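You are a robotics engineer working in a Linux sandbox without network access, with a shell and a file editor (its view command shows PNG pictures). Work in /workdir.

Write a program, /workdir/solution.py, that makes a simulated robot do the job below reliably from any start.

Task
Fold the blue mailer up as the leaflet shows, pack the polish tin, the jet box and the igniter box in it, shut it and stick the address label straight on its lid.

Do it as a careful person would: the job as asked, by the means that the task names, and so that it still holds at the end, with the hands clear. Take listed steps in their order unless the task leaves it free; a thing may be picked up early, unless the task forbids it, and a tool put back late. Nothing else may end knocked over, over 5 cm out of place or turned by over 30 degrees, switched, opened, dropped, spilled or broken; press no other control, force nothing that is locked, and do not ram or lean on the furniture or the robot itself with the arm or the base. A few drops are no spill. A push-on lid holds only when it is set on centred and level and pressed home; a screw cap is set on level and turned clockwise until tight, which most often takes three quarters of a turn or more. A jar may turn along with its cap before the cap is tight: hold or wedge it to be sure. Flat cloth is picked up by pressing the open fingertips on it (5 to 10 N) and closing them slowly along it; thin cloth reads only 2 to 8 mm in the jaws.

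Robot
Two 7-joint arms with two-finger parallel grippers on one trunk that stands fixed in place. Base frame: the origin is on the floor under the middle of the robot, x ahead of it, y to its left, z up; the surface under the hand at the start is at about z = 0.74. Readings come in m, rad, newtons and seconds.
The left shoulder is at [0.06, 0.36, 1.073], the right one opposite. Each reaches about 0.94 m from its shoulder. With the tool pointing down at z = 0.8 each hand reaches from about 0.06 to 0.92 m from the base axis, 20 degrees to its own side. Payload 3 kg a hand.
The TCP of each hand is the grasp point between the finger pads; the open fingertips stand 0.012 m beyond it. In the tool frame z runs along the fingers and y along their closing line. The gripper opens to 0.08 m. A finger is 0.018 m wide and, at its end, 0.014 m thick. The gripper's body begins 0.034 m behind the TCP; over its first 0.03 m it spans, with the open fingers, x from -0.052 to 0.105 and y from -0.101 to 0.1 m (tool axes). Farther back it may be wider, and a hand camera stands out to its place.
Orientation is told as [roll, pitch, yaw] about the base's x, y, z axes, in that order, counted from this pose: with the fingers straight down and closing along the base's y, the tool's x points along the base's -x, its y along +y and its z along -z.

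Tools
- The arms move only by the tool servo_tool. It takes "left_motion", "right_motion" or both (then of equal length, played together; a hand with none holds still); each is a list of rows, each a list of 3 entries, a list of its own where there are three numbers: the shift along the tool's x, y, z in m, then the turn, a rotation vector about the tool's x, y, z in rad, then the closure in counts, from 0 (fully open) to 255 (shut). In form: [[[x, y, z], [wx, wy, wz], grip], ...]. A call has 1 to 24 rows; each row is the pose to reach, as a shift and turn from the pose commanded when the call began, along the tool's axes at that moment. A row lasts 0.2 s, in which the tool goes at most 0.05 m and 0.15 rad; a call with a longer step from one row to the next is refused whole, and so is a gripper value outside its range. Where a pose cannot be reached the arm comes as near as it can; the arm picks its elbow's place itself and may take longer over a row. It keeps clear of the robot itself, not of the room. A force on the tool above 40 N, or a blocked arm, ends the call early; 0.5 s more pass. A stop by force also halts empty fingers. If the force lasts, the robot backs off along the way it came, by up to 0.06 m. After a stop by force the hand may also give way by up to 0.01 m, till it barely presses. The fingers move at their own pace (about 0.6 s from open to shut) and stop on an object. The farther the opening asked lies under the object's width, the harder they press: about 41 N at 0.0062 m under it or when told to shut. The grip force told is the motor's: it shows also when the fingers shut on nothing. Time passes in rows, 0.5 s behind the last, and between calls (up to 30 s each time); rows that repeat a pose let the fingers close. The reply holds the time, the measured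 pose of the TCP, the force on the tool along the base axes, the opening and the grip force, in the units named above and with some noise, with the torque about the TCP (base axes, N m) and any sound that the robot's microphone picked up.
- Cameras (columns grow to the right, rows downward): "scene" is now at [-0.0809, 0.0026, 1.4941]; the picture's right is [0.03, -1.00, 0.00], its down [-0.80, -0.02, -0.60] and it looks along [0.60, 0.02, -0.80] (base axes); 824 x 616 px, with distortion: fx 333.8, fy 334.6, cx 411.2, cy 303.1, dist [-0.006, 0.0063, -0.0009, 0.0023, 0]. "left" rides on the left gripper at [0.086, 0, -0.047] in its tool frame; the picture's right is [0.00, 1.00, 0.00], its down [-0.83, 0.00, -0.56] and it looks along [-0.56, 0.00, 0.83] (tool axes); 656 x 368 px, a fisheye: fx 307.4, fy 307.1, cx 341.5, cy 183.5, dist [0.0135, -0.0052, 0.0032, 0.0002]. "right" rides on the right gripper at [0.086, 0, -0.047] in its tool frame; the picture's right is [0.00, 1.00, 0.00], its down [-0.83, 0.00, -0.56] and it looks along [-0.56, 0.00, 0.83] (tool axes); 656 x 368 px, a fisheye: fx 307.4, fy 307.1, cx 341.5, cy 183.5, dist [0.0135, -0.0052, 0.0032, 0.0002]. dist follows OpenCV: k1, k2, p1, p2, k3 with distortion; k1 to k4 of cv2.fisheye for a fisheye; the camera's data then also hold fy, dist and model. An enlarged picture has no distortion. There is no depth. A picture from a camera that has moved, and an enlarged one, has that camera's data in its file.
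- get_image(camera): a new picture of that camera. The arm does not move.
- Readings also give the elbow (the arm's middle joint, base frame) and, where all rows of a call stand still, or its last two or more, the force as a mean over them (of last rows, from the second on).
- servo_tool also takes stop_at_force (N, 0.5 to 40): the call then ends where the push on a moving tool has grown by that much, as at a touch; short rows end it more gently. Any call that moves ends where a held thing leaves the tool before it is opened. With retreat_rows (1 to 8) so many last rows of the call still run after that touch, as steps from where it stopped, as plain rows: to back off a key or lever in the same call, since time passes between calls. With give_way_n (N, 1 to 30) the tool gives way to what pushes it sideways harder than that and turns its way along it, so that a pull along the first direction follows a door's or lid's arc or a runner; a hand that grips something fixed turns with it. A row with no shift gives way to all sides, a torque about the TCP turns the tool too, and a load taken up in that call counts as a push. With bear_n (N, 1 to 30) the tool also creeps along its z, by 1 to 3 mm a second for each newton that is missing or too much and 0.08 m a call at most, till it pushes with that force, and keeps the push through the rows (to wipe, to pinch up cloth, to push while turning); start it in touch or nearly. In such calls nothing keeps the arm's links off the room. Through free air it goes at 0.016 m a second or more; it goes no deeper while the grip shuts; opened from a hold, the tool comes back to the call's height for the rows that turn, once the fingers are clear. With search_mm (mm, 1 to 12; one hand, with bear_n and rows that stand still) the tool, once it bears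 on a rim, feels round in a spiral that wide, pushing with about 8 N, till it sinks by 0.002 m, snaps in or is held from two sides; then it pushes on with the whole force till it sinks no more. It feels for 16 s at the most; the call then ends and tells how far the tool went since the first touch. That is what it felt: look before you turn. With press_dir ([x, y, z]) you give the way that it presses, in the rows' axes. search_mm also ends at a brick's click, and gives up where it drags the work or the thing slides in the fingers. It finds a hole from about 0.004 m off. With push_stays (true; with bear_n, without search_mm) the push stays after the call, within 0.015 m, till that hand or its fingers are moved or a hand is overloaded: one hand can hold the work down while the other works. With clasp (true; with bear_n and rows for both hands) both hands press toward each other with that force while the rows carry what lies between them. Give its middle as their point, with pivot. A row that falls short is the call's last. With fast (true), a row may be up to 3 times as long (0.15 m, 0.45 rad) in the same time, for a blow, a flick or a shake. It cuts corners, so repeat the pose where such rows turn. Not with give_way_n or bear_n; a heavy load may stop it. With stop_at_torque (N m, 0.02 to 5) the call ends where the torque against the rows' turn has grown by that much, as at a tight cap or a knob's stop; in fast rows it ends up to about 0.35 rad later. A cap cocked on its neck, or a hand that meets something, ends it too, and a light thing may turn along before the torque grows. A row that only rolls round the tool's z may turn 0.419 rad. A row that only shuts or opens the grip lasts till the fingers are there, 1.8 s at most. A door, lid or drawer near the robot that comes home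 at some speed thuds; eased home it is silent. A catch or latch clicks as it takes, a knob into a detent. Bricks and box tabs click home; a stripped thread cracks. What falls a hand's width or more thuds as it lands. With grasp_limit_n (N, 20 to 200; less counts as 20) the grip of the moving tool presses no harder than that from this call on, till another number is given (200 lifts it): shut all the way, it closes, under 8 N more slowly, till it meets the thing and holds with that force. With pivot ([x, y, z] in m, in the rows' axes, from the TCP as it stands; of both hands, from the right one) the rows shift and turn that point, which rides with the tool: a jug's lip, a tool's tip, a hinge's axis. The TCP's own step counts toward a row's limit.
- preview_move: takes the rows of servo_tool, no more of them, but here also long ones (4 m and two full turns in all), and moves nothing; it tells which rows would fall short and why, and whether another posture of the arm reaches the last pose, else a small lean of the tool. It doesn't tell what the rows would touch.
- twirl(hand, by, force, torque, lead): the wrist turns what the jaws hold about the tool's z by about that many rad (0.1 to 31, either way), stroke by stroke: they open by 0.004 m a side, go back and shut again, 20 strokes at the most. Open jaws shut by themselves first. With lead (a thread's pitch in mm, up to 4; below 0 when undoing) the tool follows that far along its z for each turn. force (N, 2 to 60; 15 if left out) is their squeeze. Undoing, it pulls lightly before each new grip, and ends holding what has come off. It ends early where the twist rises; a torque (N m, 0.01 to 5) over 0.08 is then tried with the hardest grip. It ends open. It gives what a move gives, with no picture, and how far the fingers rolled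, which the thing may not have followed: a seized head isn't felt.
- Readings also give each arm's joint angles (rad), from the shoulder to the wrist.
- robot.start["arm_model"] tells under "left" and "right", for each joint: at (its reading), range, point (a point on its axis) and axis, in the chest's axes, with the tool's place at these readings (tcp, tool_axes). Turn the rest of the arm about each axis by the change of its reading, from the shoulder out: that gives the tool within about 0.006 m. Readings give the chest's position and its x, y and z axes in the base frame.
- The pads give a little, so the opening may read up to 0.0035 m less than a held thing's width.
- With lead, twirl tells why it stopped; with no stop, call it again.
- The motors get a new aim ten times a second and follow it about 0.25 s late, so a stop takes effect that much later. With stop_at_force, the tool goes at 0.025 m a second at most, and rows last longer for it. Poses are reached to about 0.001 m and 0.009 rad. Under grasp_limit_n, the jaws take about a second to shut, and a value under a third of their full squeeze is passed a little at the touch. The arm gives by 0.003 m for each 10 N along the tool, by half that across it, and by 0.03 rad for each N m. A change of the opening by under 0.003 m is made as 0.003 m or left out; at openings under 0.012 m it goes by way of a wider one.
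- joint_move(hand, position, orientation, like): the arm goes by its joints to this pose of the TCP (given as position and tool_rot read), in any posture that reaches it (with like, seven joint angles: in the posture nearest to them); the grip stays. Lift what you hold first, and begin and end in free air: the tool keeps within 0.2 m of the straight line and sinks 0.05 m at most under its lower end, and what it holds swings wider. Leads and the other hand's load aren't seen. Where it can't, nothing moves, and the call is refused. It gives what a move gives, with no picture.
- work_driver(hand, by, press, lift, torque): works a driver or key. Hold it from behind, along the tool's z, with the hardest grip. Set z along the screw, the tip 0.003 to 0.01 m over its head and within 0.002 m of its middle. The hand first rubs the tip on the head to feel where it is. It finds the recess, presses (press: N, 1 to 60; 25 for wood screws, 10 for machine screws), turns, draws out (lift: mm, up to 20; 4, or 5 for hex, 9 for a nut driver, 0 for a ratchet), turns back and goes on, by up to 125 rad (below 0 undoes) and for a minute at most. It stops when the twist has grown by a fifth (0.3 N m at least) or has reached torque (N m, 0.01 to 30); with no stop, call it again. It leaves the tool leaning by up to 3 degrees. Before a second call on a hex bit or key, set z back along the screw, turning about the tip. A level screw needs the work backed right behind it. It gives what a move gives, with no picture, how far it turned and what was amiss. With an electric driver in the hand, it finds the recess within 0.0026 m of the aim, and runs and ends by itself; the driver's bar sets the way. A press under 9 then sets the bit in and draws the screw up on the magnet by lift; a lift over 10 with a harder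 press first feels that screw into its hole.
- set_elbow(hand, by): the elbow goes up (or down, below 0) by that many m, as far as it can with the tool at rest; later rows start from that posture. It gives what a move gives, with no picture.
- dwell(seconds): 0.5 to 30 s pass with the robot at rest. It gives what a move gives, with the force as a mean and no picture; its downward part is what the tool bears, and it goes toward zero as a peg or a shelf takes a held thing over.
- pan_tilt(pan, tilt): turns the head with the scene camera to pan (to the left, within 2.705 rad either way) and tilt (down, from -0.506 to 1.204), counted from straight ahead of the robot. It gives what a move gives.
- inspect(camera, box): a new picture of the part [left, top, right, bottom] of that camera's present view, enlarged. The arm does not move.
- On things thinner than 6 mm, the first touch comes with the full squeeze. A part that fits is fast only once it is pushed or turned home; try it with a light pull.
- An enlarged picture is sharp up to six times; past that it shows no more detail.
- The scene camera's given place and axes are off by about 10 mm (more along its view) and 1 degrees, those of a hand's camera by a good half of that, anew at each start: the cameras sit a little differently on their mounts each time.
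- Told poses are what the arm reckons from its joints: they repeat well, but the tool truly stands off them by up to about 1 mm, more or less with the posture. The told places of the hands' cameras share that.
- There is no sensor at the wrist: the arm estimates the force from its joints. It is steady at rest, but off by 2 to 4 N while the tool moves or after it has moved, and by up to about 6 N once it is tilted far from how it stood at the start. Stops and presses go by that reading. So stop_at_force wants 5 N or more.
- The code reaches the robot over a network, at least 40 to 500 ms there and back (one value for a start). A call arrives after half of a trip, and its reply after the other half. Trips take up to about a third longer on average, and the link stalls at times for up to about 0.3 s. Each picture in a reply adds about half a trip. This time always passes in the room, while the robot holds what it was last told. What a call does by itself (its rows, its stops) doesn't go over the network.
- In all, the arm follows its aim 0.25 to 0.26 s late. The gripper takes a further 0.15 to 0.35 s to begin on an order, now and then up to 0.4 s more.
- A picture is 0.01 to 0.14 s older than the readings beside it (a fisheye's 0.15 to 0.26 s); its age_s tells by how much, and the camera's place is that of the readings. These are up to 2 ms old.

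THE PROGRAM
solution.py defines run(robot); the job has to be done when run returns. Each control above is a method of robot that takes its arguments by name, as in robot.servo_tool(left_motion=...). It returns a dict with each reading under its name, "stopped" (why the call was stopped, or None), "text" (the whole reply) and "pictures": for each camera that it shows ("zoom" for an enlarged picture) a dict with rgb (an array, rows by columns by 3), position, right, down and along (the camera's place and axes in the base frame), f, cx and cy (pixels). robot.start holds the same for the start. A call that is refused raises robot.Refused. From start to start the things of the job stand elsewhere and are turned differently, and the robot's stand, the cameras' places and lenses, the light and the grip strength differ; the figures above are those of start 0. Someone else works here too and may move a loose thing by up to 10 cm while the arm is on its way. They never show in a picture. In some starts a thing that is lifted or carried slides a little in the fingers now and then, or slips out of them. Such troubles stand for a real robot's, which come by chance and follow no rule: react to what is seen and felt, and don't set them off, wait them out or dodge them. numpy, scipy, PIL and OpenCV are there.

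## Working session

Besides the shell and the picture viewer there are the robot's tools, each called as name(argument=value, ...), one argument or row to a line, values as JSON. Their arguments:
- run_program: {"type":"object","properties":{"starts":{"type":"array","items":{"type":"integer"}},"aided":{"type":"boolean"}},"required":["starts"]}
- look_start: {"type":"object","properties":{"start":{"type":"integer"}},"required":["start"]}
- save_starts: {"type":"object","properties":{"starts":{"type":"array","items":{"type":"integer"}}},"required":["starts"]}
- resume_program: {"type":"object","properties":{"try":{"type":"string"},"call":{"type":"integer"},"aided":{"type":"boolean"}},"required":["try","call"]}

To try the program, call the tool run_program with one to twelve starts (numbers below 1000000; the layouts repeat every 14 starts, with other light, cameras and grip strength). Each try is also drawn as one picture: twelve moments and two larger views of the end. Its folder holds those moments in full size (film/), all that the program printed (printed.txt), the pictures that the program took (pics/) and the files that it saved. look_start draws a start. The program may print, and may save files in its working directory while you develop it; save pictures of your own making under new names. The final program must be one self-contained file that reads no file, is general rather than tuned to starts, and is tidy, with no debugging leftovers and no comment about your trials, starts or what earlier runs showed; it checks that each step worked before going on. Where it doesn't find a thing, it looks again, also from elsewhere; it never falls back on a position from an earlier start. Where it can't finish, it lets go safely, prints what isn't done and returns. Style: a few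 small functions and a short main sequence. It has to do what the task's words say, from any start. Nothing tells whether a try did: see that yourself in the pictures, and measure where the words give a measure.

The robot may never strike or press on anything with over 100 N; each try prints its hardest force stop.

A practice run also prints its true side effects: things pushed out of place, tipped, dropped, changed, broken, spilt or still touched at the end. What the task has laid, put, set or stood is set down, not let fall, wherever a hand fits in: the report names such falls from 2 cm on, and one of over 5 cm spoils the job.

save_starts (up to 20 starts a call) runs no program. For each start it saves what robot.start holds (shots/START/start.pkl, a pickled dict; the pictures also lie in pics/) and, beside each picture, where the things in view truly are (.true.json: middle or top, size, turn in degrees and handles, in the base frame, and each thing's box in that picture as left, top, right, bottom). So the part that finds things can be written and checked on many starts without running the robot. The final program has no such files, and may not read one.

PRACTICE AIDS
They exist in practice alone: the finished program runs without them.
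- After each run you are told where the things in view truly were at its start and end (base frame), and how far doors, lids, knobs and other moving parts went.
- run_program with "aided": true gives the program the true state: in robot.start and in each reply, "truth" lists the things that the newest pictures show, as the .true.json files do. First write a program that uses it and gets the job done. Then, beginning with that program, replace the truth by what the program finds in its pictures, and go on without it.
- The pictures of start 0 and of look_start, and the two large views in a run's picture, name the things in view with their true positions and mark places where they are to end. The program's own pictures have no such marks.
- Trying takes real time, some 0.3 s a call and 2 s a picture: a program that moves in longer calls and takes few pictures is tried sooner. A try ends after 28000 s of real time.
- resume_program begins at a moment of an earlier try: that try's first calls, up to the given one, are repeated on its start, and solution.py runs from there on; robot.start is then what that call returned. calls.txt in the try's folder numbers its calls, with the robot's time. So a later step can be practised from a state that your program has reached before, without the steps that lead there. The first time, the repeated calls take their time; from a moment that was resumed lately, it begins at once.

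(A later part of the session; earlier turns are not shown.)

```bash
cd /workdir && ls && ls dev src && wc -l dev/*.py src/*.py
```

```text
__pycache__
a.png
all.png
b.png
dev
geo0.py
mk
mont
pics
pr
rect.py
runs
shots
solution.py
src
start0
dev:
aid.py
chk.py
core.py
dbg.py
dry.py
e1.py
e2.py
e3.py
e4.py
e5.py
e6.py
e7.py
e8.py
e9.py
fold.py
fold_prebend.py
geo.py
ik.py
label.py
lib.py
m.py
pack.py
refine.py
shut.py
t.py
t2.py
top.py
v.py
zones.py

src:
1geo.py
2see.py
3things.py
    32 dev/aid.py
    55 dev/chk.py
    68 dev/core.py
    45 dev/dbg.py
    76 dev/dry.py
    26 dev/e1.py
    15 dev/e2.py
    23 dev/e3.py
    18 dev/e4.py
    22 dev/e5.py
    15 dev/e6.py
    19 dev/e7.py
    10 dev/e8.py
    26 dev/e9.py
   164 dev/fold.py
   154 dev/fold_prebend.py
    73 dev/geo.py
    27 dev/ik.py
    32 dev/label.py
    78 dev/lib.py
    20 dev/m.py
    29 dev/pack.py
    20 dev/refine.py
    40 dev/shut.py
    21 dev/t.py
    12 dev/t2.py
    13 dev/top.py
    28 dev/v.py
    24 dev/zones.py
    72 src/1geo.py
   156 src/2see.py
    46 src/3things.py
  1459 total
```

```bash
cd /workdir && cat src/1geo.py src/2see.py src/3things.py
```

```text
"""Folds the blue mailer, packs it, shuts it and labels it.

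Lengths are in mm and angles in degrees. A thing's own frame has u ahead, v to the left and z up; a hand is also the sign
of its side. The hinges of the mailer are named as its panels, and count from 0 in the flat blank.
"""
import re

import cv2
import numpy as np
from scipy.spatial.transform import Rotation

LEFT, RIGHT = 1, -1
NAME = {LEFT: 'left', RIGHT: 'right'}
DOWN = np.diag([-1., 1., -1.])
UP = np.array([0., 0., 1.])
TABLE = 740
TIP = (0, 0, 12)
LENS = (86, 0, -47)


class Trouble(Exception):
    """A step did not work."""


# ---------------------------------------------------------------- geometry

def sin(degrees):
    return np.sin(np.radians(degrees))


def cos(degrees):
    return np.cos(np.radians(degrees))


def turn(axis, degrees):
    c, s, i = cos(degrees), sin(degrees), 'xyz'.index(axis)
    return np.roll([[1, 0, 0], [0, c, -s], [0, s, c]], (i, i), (0, 1))


def aim(yaw=0, lean=0, roll=0):
    """Tool axes: at yaw 0 the camera is on the robot's side, lean raises the camera, roll tips the closing line."""
    return turn('z', yaw) @ turn('y', lean) @ turn('x', roll) @ DOWN


class Frame:
    def __init__(self, origin, axes):
        self.origin, self.axes = np.array(origin, float), axes

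    def out(self, points):
        return self.origin + np.asarray(points, float) @ self.axes.T

    def into(self, points):
        return (np.asarray(points, float) - self.origin) @ self.axes

    def turned(self, about, axis, degrees):
        axes = self.axes @ turn(axis, degrees)
        return Frame(self.out(about) - axes @ about, axes)

    def pose(self, place, tool, point=TIP):
        """The hand's pose that brings a point of the tool to a place in this frame."""
        return self.out(np.asarray(place, float) - tool @ point), self.axes @ tool

    def carry(self, goal, pose):
        """Where a hand's pose goes when this frame is taken to the goal."""
        return (goal.out(self.into(pose[0])), goal.axes @ self.axes.T @ pose[1], *pose[2:])


def frame(state):
    axes = turn('z', state['yaw']) @ turn('y', state.get('pitch', 0)) @ turn('x', state.get('roll', 0))
    return Frame([state[k] for k in 'xyz'], axes)


# ---------------------------------------------------------------- seeing

class View:
    """A picture and its camera. A state holds each camera's mounting error under (camera, 0..5)."""

    def __init__(self, picture, camera, white=1):
        self.picture, self.camera = picture, camera
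        self.rgb = cv2.GaussianBlur((picture['rgb'] / white).astype(np.float32), (0, 0), .7)
        self.told = Frame(np.array(picture['position']) * 1000, np.column_stack([picture[k] for k in ('right', 'down', 'along')]))

    def eye(self, state):
        error = [state.get((self.camera, i), 0.) for i in range(6)]
        return Frame(self.told.out(error[:3]), self.told.axes @ Rotation.from_rotvec(np.radians(error[3:])).as_matrix())

    def project(self, state, points):
        p, lens = self.eye(state).into(points), self.picture
        flat, k = p[..., :2] / np.maximum(p[..., 2:], 1), lens.get('dist', np.zeros(5))
        q = (flat ** 2).sum(-1, keepdims=True) + 1e-12
        if lens.get('model') == 'fisheye':
            angle = np.arctan(np.sqrt(q))
            flat = flat * angle * np.polyval([*k[::-1], 1], angle ** 2) / np.sqrt(q)
        else:
            skew = np.array([k[3], k[2]])
            flat = flat * (1 + k[0] * q + k[1] * q * q + 2 * (flat @ skew)[..., None]) + skew * q
        return flat * [lens['f'], lens.get('fy', lens['f'])] + [lens['cx'], lens['cy']]

    def colours(self, pixels):
        return cv2.remap(self.rgb, pixels.astype(np.float32), None, cv2.INTER_LINEAR, borderValue=(np.nan,) * 3)


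class Shape:
    """A thing of one colour, as a tree of convex panels: name -> (parent, hinge's middle, way out, corners, cut edges)."""

    def __init__(self, panels, tint, size, thickness=0, fold=0):
        self.panels, self.tint, self.size, self.half, self.fold = panels, tint, size, thickness / 2, fold
        self.sides, rows = [], []
        for i, (_, _, _, corners, cut) in enumerate(panels.values()):
            a = np.array(corners, float)
            along = np.roll(a, -1, 0) - a
            outward = along[:, ::-1] * [1, -1] / np.hypot(*along.T)[:, None]
            outward *= np.sign(((a - a.mean(0)) * outward).sum(1))[:, None]
            self.sides.append((outward, (a * outward).sum(1)))
            for j, count in enumerate(np.ceil(np.hypot(*along.T) / (2 + self.half))):
                rows += [(i, j in cut, *(a[j] + along[j] * k / count), 0, *outward[j], 0) for k in np.arange(.5, count)]
        rows = np.array(rows)
        self.owner, self.cut, self.points, self.outward = rows[:, 0].astype(int), rows[:, 1] > 0, rows[:, 2:5], rows[:, 5:]

    def frames(self, state):
        found = {None: frame(state)}
        for name, (parent, hinge, way, _, _) in self.panels.items():
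            axes = found[parent].axes @ turn('z', way) @ turn('y', -state.get(name, self.fold if parent else 0))
            found[name] = Frame(found[parent].out((*hinge, 0 if parent else self.half)), axes)
        return list(found.values())[1:]

    def edges(self, state, eye):
        """Points along the edges of the faces that are turned to the eye, and at each the ways out of the face and along its edge."""
        frames = self.frames(state)
        origins, axes = np.array([f.origin for f in frames]), np.array([f.axes for f in frames])
        origins += axes[..., 2] * self.half * np.sign(((eye - origins) * axes[..., 2]).sum(1))[:, None]
        spun = lambda vectors: np.einsum('nij,nj->ni', axes[self.owner], vectors)
        return origins[self.owner] + spun(self.points), spun(self.outward), spun(np.cross(UP, self.outward))

    def depth(self, state, eye, points):
        """How far behind each point the eye's ray meets the thing first."""
        nearest = np.full(len(points), np.inf)
        for panel, (outward, limit) in zip(self.frames(state), self.sides):
            start, rays = panel.into(eye), (points - eye) @ panel.axes
            share = (np.sign(start[2]) * self.half - start[2]) / (rays[:, 2] + 1e-9)
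            inside = ((start[:2] + share[:, None] * rays[:, :2]) @ outward.T <= limit).all(1) & (share > 0)
            nearest[inside] = np.minimum(nearest, share)[inside]
        return (nearest - 1) * np.linalg.norm(points - eye, axis=1)

    def outline(self, state, eye):
        """The edges, and which of them show from the eye as a border of the thing's colour."""
        points, outward, along = self.edges(state, eye)
        rim = self.cut & ((self.half == 0) | (((eye - points) * outward).sum(1) > .3 * np.linalg.norm(eye - points, axis=1)))
        free = np.isinf(self.depth(state, eye, points + outward * (1 + self.half)))
        return points, outward, along, (rim | free) & (self.depth(state, eye, points) > -2)


def match(shape, view, state, reach):
    """For the edge points that should show: their index, the picture's normal there, and the nearest border of the colour."""
    points, outward, along, shown = shape.outline(state, view.eye(state).origin)
    pixels = view.project(state, points)
    normal = view.project(state, points + outward) - pixels
    tangent = view.project(state, points + along) - pixels
    across = tangent[:, ::-1] * [1, -1] / (np.hypot(*tangent.T)[:, None] + 1e-9)
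    across *= np.sign((across * normal).sum(1))[:, None]
    steps = np.arange(-reach - 2, reach + 2.1, .5)
    tint = shape.tint(view.colours(pixels[:, None] + across[:, None] * steps[:, None]))
    shown &= np.isfinite(tint[:, len(steps) // 2])
    border = (tint[:, 4:-5] > 0) & (tint[:, 5:-4] <= 0) & (tint[:, :-9] > 0)
    nearest = np.where(border, np.abs(steps[4:-5] + .25), np.inf).argmin(1)
    window = nearest[:, None] + np.arange(9)
    fall = np.nan_to_num(np.take_along_axis(-np.diff(tint), window, 1)).clip(0) ** 2 + 1e-12
    offset = np.where(border.any(1), (fall * (steps[window] + .25)).sum(1) / fall.sum(1), np.nan)
    return np.flatnonzero(shown), across[shown], (pixels + across * offset[:, None])[shown], offset[shown]


def fit(shape, views, start, spread, reaches=(16, 8, 8, 4, 4, 3)):
    """Varies the entries named in spread, held toward start by those spreads, till the edges lie on those in the views."""
    names, scale, change = list(spread), np.array(list(spread.values()), float), np.zeros(len(spread))
    varied = lambda change: {**start, **{n: start.get(n, 0) + d for n, d in zip(names, change * scale)}}
    for reach in reaches:
        found = [[a[np.isfinite(m[3])] for a in m] for m in (match(shape, view, varied(change), reach) for view in views)]

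        def misses(change):
            state = varied(change)
            return np.concatenate([((view.project(state, shape.edges(state, view.eye(state).origin)[0][index]) - border) * across).sum(1)
                                   for view, (index, across, border, _) in zip(views, found)])
        miss = misses(change)
        slope = np.column_stack([(misses(change + step) - miss) / 1e-3 for step in np.eye(len(names)) * 1e-3])
        step = np.zeros(len(names))
        for width in reach / np.array([1, 2, 3, 4, 4]):
            weighted = slope.T / (1 + ((miss + slope @ step) / width) ** 2) ** 2 / width ** 2 / 3
            step = -np.linalg.solve(weighted @ slope + np.eye(len(names)), weighted @ miss + change)
        change = change + step
    return varied(change)


def support(shape, view, state, panels=None):
    """How many of the edge points that should show lie on a border of the colour, and how many should show."""
    index, _, _, offset = match(shape, view, state, 2)
    if panels:
        offset = offset[np.isin(shape.owner[index], [list(shape.panels).index(name) for name in panels])]
    return np.isfinite(offset).sum(), len(offset)


def ground(centre, half, cell):
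    """A level square grid of points around a centre."""
    ticks = np.arange(-(half // cell), half // cell + 1) * cell
    return np.stack([*np.meshgrid(ticks, ticks, indexing='ij'), np.zeros((len(ticks),) * 2)], -1) + centre


def table_colour(view):
    """The table is the commonest light colour in front of the robot; all colours are measured against it."""
    seen = view.colours(view.project({}, ground((0, 0, 0), 500, 20) * [.4, 1, 1] + (620, 0, TABLE))).reshape(-1, 3)
    low, high = np.nanpercentile(seen[:, 0], [60, 85])
    return np.median(seen[(seen[:, 0] >= low) & (seen[:, 0] <= high)], 0)


def search(shape, view, state, radius, yaws):
    """The place and turn within a radius where the thing's silhouette covers its colour best, and a score up to 1."""
    centre, eye, best = frame(state).origin, view.eye(state).origin, (-1, state)
    size, cell = shape.size, 1.5 + 2 * shape.half
    seen = (shape.tint(view.colours(view.project(state, ground(centre, radius + size, cell)))) > 0).astype(np.float32)
    patch = ground(centre, size, cell)
    for yaw in yaws:
        inside = np.isfinite(shape.depth({**state, 'yaw': yaw}, eye, patch.reshape(-1, 3))).reshape(patch.shape[:2]).astype(np.float32)
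        band = cv2.dilate(inside, cv2.getStructuringElement(cv2.MORPH_ELLIPSE, (5, 5))) - inside
        scores = cv2.matchTemplate(seen, inside / inside.sum() - band / band.sum(), cv2.TM_CCORR)
        x, y = centre[:2] + (np.array(np.unravel_index(scores.argmax(), scores.shape)) - (len(scores) - 1) / 2) * cell
        best = max(best, (scores.max(), {**state, 'x': x, 'y': y, 'yaw': yaw}), key=lambda pair: pair[0])
    return best[1], best[0]


def tint(*weights):
    """A measure that is positive on one colour, and on neither black nor grey."""
    return lambda rgb: rgb @ np.array(weights[:3], np.float32) - weights[3]


def oblong(length, half_width, start=0):
    return [(start, -half_width), (length, -half_width), (length, half_width), (start, half_width)]


def mailer_panels():
    ear = [(0, -28.5), (4, -29), (54.5, -29), (58, -25.5), (58, 13.7), (32, 27), (0, 28.7)]
    wing = [(0, 3.2), (10, 4.6), (20, 10), (39, 27), (54.5, 53), (54.5, 94.3), (0, 113.8)]
    flap = [(0, -83), (40, -83), (51.7, -76), (57.2, -62), (57.2, 62), (51.7, 76), (40, 83), (0, 83)]
    inner = [(0, -59.3), (61.3, -56.5), (61.3, 56.5), (0, 59.3)]
    flipped = lambda corners, sign: [(t, sign * w) for t, w in corners]
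    panels = {'base': (None, (0, 0), 0, oblong(61.5, 98, -61.5), []),
              'front wall': ('base', (-61.5, 0), 180, oblong(62.9, 96.5), [1]),
              'back wall': ('base', (61.5, 0), 0, oblong(63, 96.5), []),
              'lid': ('back wall', (63, 0), 0, oblong(119.6, 88.5), []),
              'tuck flap': ('lid', (119.6, 0), 0, flap, range(7))}
    for h, side in NAME.items():
        panels.update({f'{side} front ear': ('front wall', (32.2, -h * 95), -h * 90, flipped(ear, h), range(6)),
                       f'{side} back ear': ('back wall', (32.2, h * 95), h * 90, flipped(ear, -h), range(6)),
                       f'{side} wing': ('lid', (0, h * 87), h * 90, flipped(wing, -h), range(6)),
                       f'{side} wall': ('base', (0, h * 98.3), h * 90, oblong(63.1, 63.5), [0, 2]),
                       f'{side} wall top': (f'{side} wall', (63.1, 0), 0, oblong(6.8, 59.5), [0, 2]),
                       f'{side} inner wall': (f'{side} wall top', (6.8, 0), 0, inner, range(3))})
    return panels


def carton_panels(length, width, height):
    panels = {'top': (None, (0, 0), 0, oblong(length / 2, width / 2, -length / 2), [])}
    for way, out, across in ((0, length, width), (90, width, length), (180, length, width), (270, width, length)):
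        panels[way] = ('top', (cos(way) * out / 2, sin(way) * out / 2), way, oblong(height, across / 2), [])
    return panels


def sheet_panels(corners):
    return {'top': (None, (0, 0), 0, corners, range(len(corners)))}


MAILER = Shape(mailer_panels(), tint(-.55, -.5, 1, .06), 330, thickness=3)
LABEL = Shape(sheet_panels(oblong(47.5, 35, -47.5)), tint(1, 0, 0, .8), 70)
TIN = Shape(sheet_panels([(24 * cos(a), 24 * sin(a)) for a in range(0, 360, 15)]), lambda rgb: rgb[..., 2] - .85 * rgb[..., :2].min(-1), 40)
JETS = Shape(carton_panels(56, 40, 17), tint(-1.25, 1, -.35, .03), 60, fold=-90)
IGNITER = Shape(carton_panels(85, 32, 17), tint(1, -1.2, -1.2, .03), 70, fold=-90)
```

```bash
cd /workdir && cat dev/core.py dev/dbg.py dev/fold.py
```

```text
import re, numpy as np, cv2
from scipy.spatial.transform import Rotation as Rot
LEFT, RIGHT = 1, -1
NAME = {LEFT: 'left', RIGHT: 'right'}
DOWN = np.diag([-1., 1., -1.])
def sind(a): return np.sin(np.radians(a))
def cosd(a): return np.cos(np.radians(a))
def turn(axis, degrees): return Rot.from_euler(axis, degrees, degrees=True).as_matrix()
def aim(yaw=0, lean=0, roll=0):
    """Tool axes: yaw 0 has the camera toward the robot; lean raises the camera; roll tips the closing line."""
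    return turn('z', yaw) @ turn('y', lean) @ turn('x', roll) @ DOWN
class Halt(Exception): pass
class Frame:
    def __init__(s, origin, yaw): s.origin, s.yaw, s.axes = np.array(origin, float), yaw, turn('z', yaw)
    def out(s, p): return s.origin + np.asarray(p, float) @ s.axes.T
    def into(s, p): return (np.asarray(p, float) - s.origin) @ s.axes
    def tilted(s, v, degrees):
        N = Frame(s.origin, s.yaw); N.axes = s.axes @ turn('x', degrees); N.origin = s.out((0, v, 0)) - N.axes @ [0, v, 0]; return N
    def carry(s, N, pose): return N.out(s.into(pose[0])), N.axes @ s.axes.T @ pose[1]
    def pose(s, p, R, point=(0, 0, 12)): return s.out(np.asarray(p, float) - R @ np.asarray(point, float)), s.axes @ R
class Rig:
    def __init__(s, robot):
        s.robot, s.last, s.clicks = robot, robot.start, 0
        s.goal = {h: s.measured(h) for h in NAME}
        s.gap = {h: s.read(h, 'opening') * 1000 for h in NAME}
        s.gap = {h: 80 if g > 77 else 0 if g < 6 else g for h, g in s.gap.items()}
    def read(s, h, what): return np.array(s.last[f'{NAME[h]}_{what}'])
    def measured(s, h): return s.read(h, 'position') * 1000, Rot.from_euler('xyz', s.read(h, 'tool_rot')).as_matrix() @ DOWN
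    def rows(s, h, poses):
        p0, R0 = s.goal[h]
        return [[(R0.T @ (p - p0) / 1000).tolist(), Rot.from_matrix(R0.T @ R).as_rotvec().tolist(), float(255 * (1 - gap / 80))] for p, R, gap in poses]
    def play(s, paths, step=40, gap=None, **options):
        dense = {h: [] for h in paths}
        if gap is not None: s.gap.update({h: gap for h in paths})
        for i in range(len(next(iter(paths.values())))):
            legs = {h: (path[i - 1] if i else s.goal[h], path[i]) for h, path in paths.items()}
            spin = {h: Rot.from_matrix(a[1].T @ b[1]).as_rotvec() for h, (a, b) in legs.items()}
            n = int(np.ceil(max(max(np.linalg.norm(b[0] - a[0]) / step, np.linalg.norm(spin[h]) / .14, .01) for h, (a, b) in legs.items()) - 1e-3))
            for h, (a, b) in legs.items():
                if len(b) > 2: s.gap[h] = b[2]
                dense[h] += [(a[0] + (b[0] - a[0]) * k / n, a[1] @ Rot.from_rotvec(spin[h] * k / n).as_matrix(), s.gap[h]) for k in range(1, n + 1)]
        i = 0
        while i < len(next(iter(dense.values()))):
            s.last = s.robot.servo_tool(**{NAME[h] + '_motion': s.rows(h, dense[h][i:i + 24]) for h in paths}, **options)
            more = [m for m in s.last['text'].split('head pan')[-1].split('\n')[1:] if 'stops so far' not in m]
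            if more and not s.last['stopped']: print('NOTE', ' | '.join(more)[:300])
            why = s.last['stopped']; s.clicks += s.last['text'].count('click')
            if why:
                s.goal = {h: s.measured(h) for h in NAME}
                if 'as was asked' in why: return False
                print('STOPPED', why[:400], *[(NAME[h], s.goal[h][0].round(), s.read(h, 'force')) for h in paths])
                if 'left the tool' not in why: raise Halt
                i += max(int(re.search(r'row (\d+)', why)[1]) - 1, 1); continue
            for h in paths:
                s.goal[h] = dense[h][i:i + 24][-1][:2]
                e = np.linalg.norm(s.measured(h)[0] - s.goal[h][0]); a = Rot.from_matrix(s.measured(h)[1].T @ s.goal[h][1]).magnitude()
                if 'bear_n' in options: s.goal[h] = s.measured(h)
                elif e > 17 or a > .07: print('OFF', NAME[h], round(e, 1), round(a, 3)); raise Halt
            i += 24
        return True
    def move(s, h, *poses, **options): return s.play({h: poses}, **options)
    def shift(s, h, d, **options): return s.move(h, (s.goal[h][0] + d, s.goal[h][1]), **options)
    def jaws(s, h, gap, **options): return s.move(h, s.goal[h], gap=gap, **options)
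    def bear(s, h, force, way, rises=(0,) * 8, **options):
        p, R = s.goal[h]
        return s.move(h, *[(p + [0, 0, z], R) for z in rises], bear_n=force, press_dir=(R.T @ way).tolist(), **options)
    def let_off(s, h, d):
        s.shift(h, d); s.goal[h] = s.measured(h)
def project(pic, P):
    d = np.array(P, float) / 1000 - pic['position']
    x, y, z = d @ pic['right'], d @ pic['down'], d @ pic['along']
    if pic.get('model') == 'fisheye':
        r = np.hypot(x, y) + 1e-12; t = np.arctan2(r, z); k = pic['dist']
        t = t * (1 + k[0] * t**2 + k[1] * t**4 + k[2] * t**6 + k[3] * t**8); a, b = x / r * t, y / r * t
    else:
        a, b = x / z, y / z
        if pic.get('model') == 'radial':
            k = pic['dist']; q = a * a + b * b; g = 1 + k[0] * q + k[1] * q * q + k[4] * q**3
            a, b = a * g + 2 * k[2] * a * b + k[3] * (q + 2 * a * a), b * g + k[2] * (q + 2 * b * b) + 2 * k[3] * a * b
    return np.stack([pic['f'] * a + pic['cx'], pic.get('fy', pic['f']) * b + pic['cy']], -1)
_sc = {}
def truth_frame(tr):
    m = [t for t in tr if t['name'] == 'blue mailer'][0]
    return Frame([m['centre'][0] * 1000, m['centre'][1] * 1000, 740], m['yaw'] + 90)
def report(tag, r):
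    out = []
    for t in r.get('truth') or []:
        if 'moves' in t and abs(t['now']) > .7: out.append('%s=%.0f' % (''.join(w[0] for w in t['name'].split()[2:]).upper() if len(t['name'].split()) > 3 else 'lid', t['now']))
        elif t['name'] == 'blue mailer': out.insert(0, '%s y%.0f t%.0f' % (t['centre'], t['yaw'] + 90, t['tilt']))
    print(tag, ' '.join(out))
def peek(g, M, tag, at=(0, 0, 30), half=230):
    if 'p' not in _sc: _sc['p'] = g.robot.start.get('pictures', {}).get('scene') or g.robot.get_image(camera='scene')['pictures']['scene']
    pic = _sc['p']; P = M.out(at); c = project(pic, P); w = half * pic['f'] / np.linalg.norm(P - np.array(pic['position']) * 1000)
    r = g.robot.inspect(camera='scene', box=[int(c[0] - w), int(c[1] - .75 * w), int(c[0] + w), int(c[1] + .75 * w)]); report(tag, r); return r
def show(g, M, tag, *hands, mean=False):
    if mean: g.last = g.robot.dwell(seconds=.5)
    print(tag, *['%s F%s e%s o%.1f' % (NAME[h][0], np.round(g.read(h, 'force') @ M.axes, 1), np.round((g.measured(h)[0] - g.goal[h][0]) @ M.axes, 1), g.read(h, 'opening') * 1000) for h in hands or NAME])
def angles(g, M, tag, spots=((0, 0, 30), (180, 60, 40))):
    if 'p' not in _sc: _sc['p'] = g.robot.start.get('pictures', {}).get('scene') or g.robot.get_image(camera='scene')['pictures']['scene']
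    T = {}
    for at in spots:
        c = project(_sc['p'], M.out(at)); r = g.robot.inspect(camera='scene', box=[int(c[0] - 48), int(c[1] - 36), int(c[0] + 48), int(c[1] + 36)])
        T.update({t['name']: t for t in r['truth']})
    short = lambda n: ''.join(w[0] for w in n.split()[2:]).upper() if len(n.split()) > 3 else 'lid'
    m = T.get('blue mailer')
    for n in ('lid', 'left lid wing', 'right lid wing', 'tuck flap'):
        if m and 'blue mailer ' + n in T and 'blue mailer back wall' not in T:
            c = truth_frame([m]).into(np.array(T['blue mailer ' + n]['centre']) * 1000); tag += ' (%s at %.1f)' % (n, np.degrees(np.arctan2(c[2] - 1.5, c[0] - 61.5))); break
    print(tag, '%s y%.0f t%.0f' % (M.into(np.array(m['centre']) * 1000).round(), m['yaw'] + 90 - M.yaw, m['tilt']) if m else '', *['%s=%.1f' % (short(n), t['now']) for n, t in sorted(T.items()) if 'moves' in t and abs(t['now']) > .5])
    return T
_expect = {}
def expect(**a): _expect.update(a)
def relocate(N): _expect['frame'] = N
def lowest(R, gap=0):
    """The point of the fingertips that meets a level surface first, in tool axes."""
    dip = np.round(R[2, :2], 2)
    return np.array([-9 * np.sign(dip[0]), -(gap / 2 + 14) * np.sign(dip[1]), 12])
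def home(g, h):
    g.move(h, (np.array([450., h * 300, 1040]), aim(-h * 20)))
def rise(g, h, z=1010):
    p, R = g.goal[h]
    if p[2] < z: g.move(h, (np.array([p[0], p[1], z]), R))
def hold(g, M, h, u, v, R, force=18, gap=80, over=90):
    tip = lowest(R, gap)
    g.move(h, M.pose((u, v, over), R, tip), M.pose((u, v, 12), R, tip), gap=gap)
    g.move(h, M.pose((u, v, 3), R, tip), step=3)
    g.bear(h, force, [0, 0, -1], push_stays=True); show(g, M, 'hold', h)
def tip_at(g, M, h, point): return M.into(g.measured(h)[0] + g.measured(h)[1] @ point)
def swing(hinge, out, radius, angle): return np.array([*(np.array(hinge) + np.array(out) * radius * cosd(angle)), radius * sind(angle)])
def trace(g, M, h, path, hinge, out, point, split=99, spots=[(110, -70, 60)]):
    for i in range(0, len(path), split):
        g.move(h, *path[i:i + split]); t = tip_at(g, M, h, point); x = (t[:2] - hinge) @ out; a = np.degrees(np.arctan2(t[2], x)); F = g.read(h, 'force') @ M.axes; f = F[:2] @ out
        tag = '  at %.0f r %.1f N %.1f P %.1f Fv %.1f' % (a, np.hypot(x, t[2]), f * cosd(a) + F[2] * sind(a), f * sind(a) - F[2] * cosd(a), F[:2] @ [-out[1], out[0]])
        angles(g, M, tag, spots) if split < 99 else print(tag)
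def lift_edge(g, M, h, hinge, out, length, R, point, squeeze, top, pace=3):
    """Push a fingertip against the edge of a flat panel and swing the panel up by friction."""
    outside = swing(hinge, out, length + 7, 0)
    g.move(h, M.pose(outside + [0, 0, 10], R, point)); g.move(h, M.pose(outside + [0, 0, 4], R, point))
    fix = outside + [0, 0, 4] - tip_at(g, M, h, point)
    at = lambda p: M.pose(p + fix, R, point)
    g.move(h, at(outside + [0, 0, 1.3]))
    g.move(h, at(swing(hinge, out, length - 1.6 * squeeze, 0) + [0, 0, 1.3]), step=1); show(g, M, 'in', h)
    found = (tip_at(g, M, h, point)[:2] - hinge) @ out - length; print('edge found at', found)
    hinge = hinge + found * np.array(out)
    g.move(h, at(swing(hinge, out, length - squeeze, 0) + [0, 0, -3]), step=1.5); show(g, M, 'down', h)
    angles, a = [], 0
    while a < top: angles.append(a); a += np.degrees(min(pace + a / 2, 3 * pace) / length)
    trace(g, M, h, [at(swing(hinge, out, length - squeeze, a) + [0, 0, min(a, 10) * .15]) for a in angles + [top]], hinge, out, point)
def look(g, M, tag, spots=((-70, 0, 20), (110, 0, 60))):
    T = angles(g, M, tag, spots)
    return truth_frame(T.values()) if 'blue mailer' in T else M
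def raise_front(g, M, A):
    B, v = -A, A * 30
    R, pt = aim(-90 * A), np.array([0, A * 14, 12])
    g.move(A, M.pose((-133, v, 120), R, pt), M.pose((-133, v, 12), R, pt), gap=0)
    hold(g, M, B, 55, B * 80, aim(-90 * B, -22), force=20); expect(FW=None)
    lift_edge(g, M, A, np.array([-61.5, v]), (-1, 0), 62.5, R, pt, 4.2, 72)
    g.move(A, M.pose((-125, v, 60), R, pt), step=10); expect(FW=35)
def pinch_front(g, M, h, v, rest=34):
    """Take the leaning front wall between half open jaws, set it upright and grip it."""
    R, edge = aim(-90 * h), swing((-61.5, v), (-1, 0), 62.5, rest)
    start = edge + [8, 0, -12]; expect(FW=None)
    g.move(h, M.pose(start + [0, 0, 45], R), M.pose(start + [0, 0, 45], R), gap=40)
    g.move(h, M.pose(start, R), M.pose(start + [11, 0, 0], R), M.pose((-76, v, 38), aim(-90 * h, -10)), M.pose((-61.5, v, 42), aim(-90 * h, -20)), step=8)
    g.jaws(h, 0); show(g, M, 'pinched')
def crease_back(g, M, A):
    B, v = -A, A * 66
    pinch_front(g, M, A, v)
    g.let_off(B, [0, 0, 20]); g.move(B, M.pose((60, B * 150, 140), aim(-90 * B, -22)), M.pose((110, B * 150, 140), aim(-180 * B, -24)), gap=0)
    hold(g, M, B, 85, B * 66, aim(-180 * B, -24), force=18, gap=0, over=60)
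    R = aim(-90 * A, -20); point = R.T @ [0, 0, -40.5] + [0, 0, 12]
    def base_at(a): return M.pose(swing((61.5, v), (-1, 0), 123, a) + [0, 0, 1.5], turn('y', a / 5) @ R, point)
    g.move(A, *[base_at(k) for k in [*range(4, 85, 5), *range(76, 34, -8)]])
    g.let_off(B, M.axes @ [10, 0, 28]); g.move(B, M.pose((130, B * 270, 130), aim(-180 * B)))
    g.move(A, *[base_at(k) for k in range(30, -1, -6)]); expect(BW=30)
    M = slide(g, M, A, Frame([490, M.origin[1] + 30 * (M.origin[1] < -100), M.origin[2]], M.yaw))
    g.move(A, M.pose((-66, v, 40), R), gap=40); g.move(A, M.pose((-95, v, 32), aim(-90 * A)), M.pose((-100, v, 100), aim(-90 * A)), step=15); expect(FW=48)
    return M
def slide(g, M, h, N):
    p, R = g.goal[h]; relocate(N)
    g.move(h, (N.out(M.into(p)), N.axes @ M.axes.T @ R), step=15)
    return N
def hold_flap(g, M, h, u, v, gap=0, lean=0):
    g.move(h, M.pose((u, v + h * 20, 140), aim(-90 * h)), gap=gap)
    hold(g, M, h, u, v, aim(-90 * h, lean), force=23, gap=gap, over=70)
def push_lid(g, M, h, rest, top):
    """Swing the lid up by the tip of its tuck flap, which ends between the open jaws."""
    v = h * 48; expect(BW=None)
    def at(a, d=(0, 0, 0)):
        depth = np.interp(a, [rest, rest + 25, 90], [26, 12, 22]); R = turn('y', np.interp(a, [95, 140], [2, 15])) @ aim(-90 * h, np.interp(a, [95, 140], [-18, 0]))
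        return M.pose(swing((61.5, v), (1, 0), 238, a) + swing((0, 0), (1, 0), -depth, max(a, 90)) + d, R, (0, h * 40, 12))
    g.move(h, M.pose((100, h * 130, 270), aim(-90 * h)), at(rest, (22, 0, 60)), at(rest, (22, 0, 0)), at(rest, (6, 0, -4)), gap=80)
    g.move(h, *[at(a) for a in [*range(rest, rest + 16, 2), *range(rest + 16, top, 5), top]]); show(g, M, 'lid')
    return at
def overfold_back(g, M, rest=30, top=140):
    hold_flap(g, M, LEFT, 5, 197, 80); at = push_lid(g, M, RIGHT, rest, top); look(g, M, '  ', [(30, 60, 40)])
    g.move(RIGHT, *[at(a) for a in range(top - 8, 60, -8)], at(64, (22, 0, 0)), at(64, (22, 0, 50))); expect(BW=62)
    g.move(RIGHT, M.pose((60, -220, 260), aim(70)))
def sweep(hinge, start, sense, reach, angle, R, finger, half):
    """Where a fingertip stands that holds an upright flap at this angle."""
    along = turn('z', sense * angle) @ [*start, 0]; push = sense * np.cross([0, 0, 1], along)
    return np.array(hinge) + reach * along - push * (1.5 + np.abs(push @ R[:, :2]) @ half), R, finger
def back_ear(g, M, h):
    side = NAME[h][0].upper(); expect(**{side + 'BE': None})
    def at(a, d=(0, 0, 0)):
        gap = np.interp(a, [40, 90], [80, 46]); R = aim(-h * np.interp(a, [0, 80], [70, 0]), np.interp(a, [0, 120], [-18, -10]), -h * np.interp(a, [60, 120], [0, 10]))
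        p, R, f = sweep((np.interp(a, [0, 40, 90, 150], [76, 68, 74, 82]), h * 95, 26), (0, h), h, np.interp(a, [0, 90, 140], [48, 44, 38]), a, R, (0, h * (gap / 2 + 7), 12), (9, 7))
        return (*M.pose(p + d, R, f), gap)
    g.move(h, at(-8, (24, h * 45, 90)), at(-8, (24, h * 35, 30)), at(-8, (24, h * 30, -2)), at(-8, (24, 0, -2)))
    g.move(h, *[at(a) for a in range(-8, 171, 12)], at(170, (10, 0, 0)), step=12); look(g, M, '  ', [(50, h * 40, 40)])
    g.move(h, at(150, (0, 0, 5)), at(130, (-3, 0, 15)), at(130, (-15, 0, 70)), step=15); expect(**{side + 'BE': 88, 'BW': 42})
    g.move(h, M.pose((-20, h * 170, 140), aim(0)))
def overfold_front(g, M, h):
    R, hinge, point = aim(0, 6, -h * 4), np.array([-61.5, h * 60]), (-9, -h * 14, 12); expect(FW=None)
    def at(a, d=(0, 0, 0)): return M.pose((swing(hinge, (-1, 0), 62.5, a) - [1.5, 0, 7] if a <= 90 else swing(hinge, (-1, 0), 56, a - 2) + [0, 0, 1.5]) + d, R, point)
    g.move(h, M.pose((-90, h * 110, 130), R, point), M.pose((-117, h * 60, 70), R, point), M.pose((-117, h * 60, 34), R, point), gap=0)
    g.move(h, *[at(a) for a in range(54, 139, 6)], step=12)
    g.move(h, at(138, (3, 0, -20)), step=2); show(g, M, 'over'); look(g, M, '  ', [(-30, -h * 30, 20)])
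    g.move(h, *[at(a) for a in range(138, 70, -9)], M.pose((-85, h * 80, 110), R, point), step=12); expect(FW=83); look(g, M, 'rest', [(-60, -h * 30, 30)])
def front_ear(g, M, h):
    """Start the ear with the near finger, sweep it in with the far one, then squeeze it against the front wall."""
    side = NAME[h][0].upper(); expect(**{side + 'FE': None, 'FW': 86})
    def at(a, finger, d=(0, 0, 0)):
        R = aim(-h * 90, np.interp(a, [90, 130], [-20, -12]))
        p, R, f = sweep((-63.5, h * 95, np.interp(a, [60, 110], [12, 26])), (0, h), -h, np.interp(a, [0, 90, 140], [46, 44, 40]), a, R, (0, finger * h * 32, 12), (9, 7))
        return (*M.pose(p + d, R, f), 50)
    def squeeze(gap, u=-64, z=26): return (*M.pose((u + gap / 2, h * 60, z), aim(-h * 90, -12)), gap)
    g.move(h, at(-10, -1, (-10, h * 20, 110)), at(-10, -1, (-12, h * 5, 50)), at(-10, -1, (-12, 0, 0)))
    g.move(h, *[at(a, -1) for a in range(-10, 41, 10)], step=12); show(g, M, 'front ear', h); look(g, M, '  ', [(-60, h * 20, 40)])
    g.move(h, *[at(a, -1) for a in range(50, 81, 10)], at(60, -1, (0, h * 36, 0)), at(25, 1, (0, h * 20, 0)), step=15); look(g, M, '  ', [(-60, h * 20, 40)])
    g.move(h, *[at(a, 1) for a in range(30, 141, 10)], step=12); show(g, M, 'front ear', h); look(g, M, '  ', [(-60, h * 20, 40)])
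    g.move(h, *[squeeze(gap) for gap in (36, 30, 24, 18, 13, 13, 13)], step=6); show(g, M, 'front ear', h); look(g, M, '  ', [(-60, h * 20, 40)])
    g.move(h, *[squeeze(gap) for gap in (20, 28, 36, 44, 52, 60, 70, 80, 80)], squeeze(80, -77, 30), squeeze(80, -80, 90), step=15); expect(**{side + 'FE': 88, 'FW': 83})
def leave(g, h): g.let_off(h, [0, 0, 20]); g.shift(h, [0, 0, 110])
def take_flap(g, M, h, rest):
    """Set the lid upright by its tuck flap, grip that and press the mailer on the table with it."""
    push_lid(g, M, h, rest, 86); R = aim(-90 * h, -25)
    at = lambda gap: (*M.pose((61.5 - max(gap / 2 - 4, 0), h * 48, 207), R), gap)
    g.move(h, at(80), at(60), at(40), at(24), at(12), at(12), at(0), step=6); g.jaws(h, 0); expect(BW=90)
    g.shift(h, [0, 0, -3.5]); show(g, M, 'flap')
def side_wall(g, M, h, tilt=13, u=-25):
    side = NAME[h][0].upper(); held = g.goal[-h]; expect(**{side + 'OW': None})
    def tilted(a): return M.tilted(-h * 98, h * a)
    def rising(a, N=M): return N.pose(swing((u, h * 98.3), (0, h), np.interp(a, [0, 45, 90], [131.7, 133, 131]), a) + [0, 0, 1.5], aim(0, 0, -h * np.interp(a, [0, 90], [30, 15])), (0, -h * 14, 0))
    def folding(a):
        R = aim(0, 0, -h * np.interp(a, [90, 150, 200, 240], [15, 8, 8, 0])); push = np.array([0, -h * sind(a), cosd(a)])
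        p = swing((u, h * (98.3 if a <= 180 else 91.5)), (0, h), np.interp(a, [90, 180, 181, 270], [54, 48, 41, 38]), a) + [0, 0, 64.6] - push * (1.5 + np.abs(push @ R[:, :2]) @ (9, 7))
        gap = max(97 - h * p[1], 0)
        return (*M.pose(p, R, (0, -h * (gap / 2 + 7), 12)), gap)
    def straddle(gap, z=27): return (*M.pose((u, h * (100.5 - gap / 2), z), aim(0)), gap)
    see = lambda tag: (show(g, M, tag), look(g, M, '  ', [(-20, h * 20, 40)]))
    g.move(-h, *[M.carry(tilted(a), held) for a in range(0, tilt + 1)][1::4], M.carry(tilted(tilt), held))
    N = tilted(tilt); p, R = rising(-7, N)
    g.move(h, (p + M.axes @ [0, h * 30, 110], R), (p + M.axes @ [0, h * 22, 0], R), (p, R), gap=0)
    g.move(h, *[rising(a, N) for a in range(-4, 25, 4)], step=8)
    steps = np.linspace(0, 1, 6)[1:]
    g.play({h: [rising(24 + 26 * k, tilted(tilt * (1 - k))) for k in steps], -h: [M.carry(tilted(tilt * (1 - k)), held) for k in steps]})
    g.move(h, *[rising(a) for a in range(55, 91, 5)], step=10)
    g.move(h, *[folding(a) for a in range(100, 241, 10)], straddle(30), step=10); see('deep')
    for z in (16.5, 18.5, 15):
        g.move(h, *[straddle(gap, 26) for gap in (22, 18, 14, 14, 14)], straddle(14, 23), step=10); g.clicks = 0
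        g.move(h, straddle(14, z), step=1.5); see('loaded')
        g.move(h, *[straddle(0, z)] * 5); see('shut')
        g.move(h, straddle(0, 14.5), *[straddle(13, 14.5)] * 4, step=1.5); see('loose')
        g.move(h, straddle(13, 11.5), step=1); see('seated')
        if g.clicks or 'DRY' in globals(): break
    g.move(h, straddle(13, 22), *[straddle(40, 24)] * 2, straddle(40, 100), M.pose((u - 20, h * 200, 150), aim(0)), step=20); expect(**{side + 'OW': 90, side + 'WT': 90, side + 'IW': 90, 'FW': 90})
def drop_flap(g, M, h, v=48):
    R = aim(-90 * h, -25)
    g.move(h, M.pose((61.5, h * v, 208), R), step=3); g.jaws(h, 50); g.move(h, M.pose((61.5, h * (v + 27), 270), R), M.pose((20, h * 260, 270), aim(-60 * h)))
def grip_flap(g, M, h, v=48):
    R = aim(-90 * h, -25)
    g.move(h, M.pose((20, h * 200, 270), aim(-60 * h)), M.pose((60, h * (v + 27), 270), R), M.pose((60, h * v, 207), R), gap=50)
    g.jaws(h, 0); g.shift(h, [0, 0, -3.5]); show(g, M, 'flap')
def carry_box(g, M, h, N):
    p, R = g.goal[h]; q, Q = M.carry(N, g.goal[h]); up = np.array([0, 0, 11]); relocate(N)
    g.move(h, (p + up, R), (q + up, Q), (q + up / 2, Q), step=15); g.move(h, (q, Q), step=2)
```

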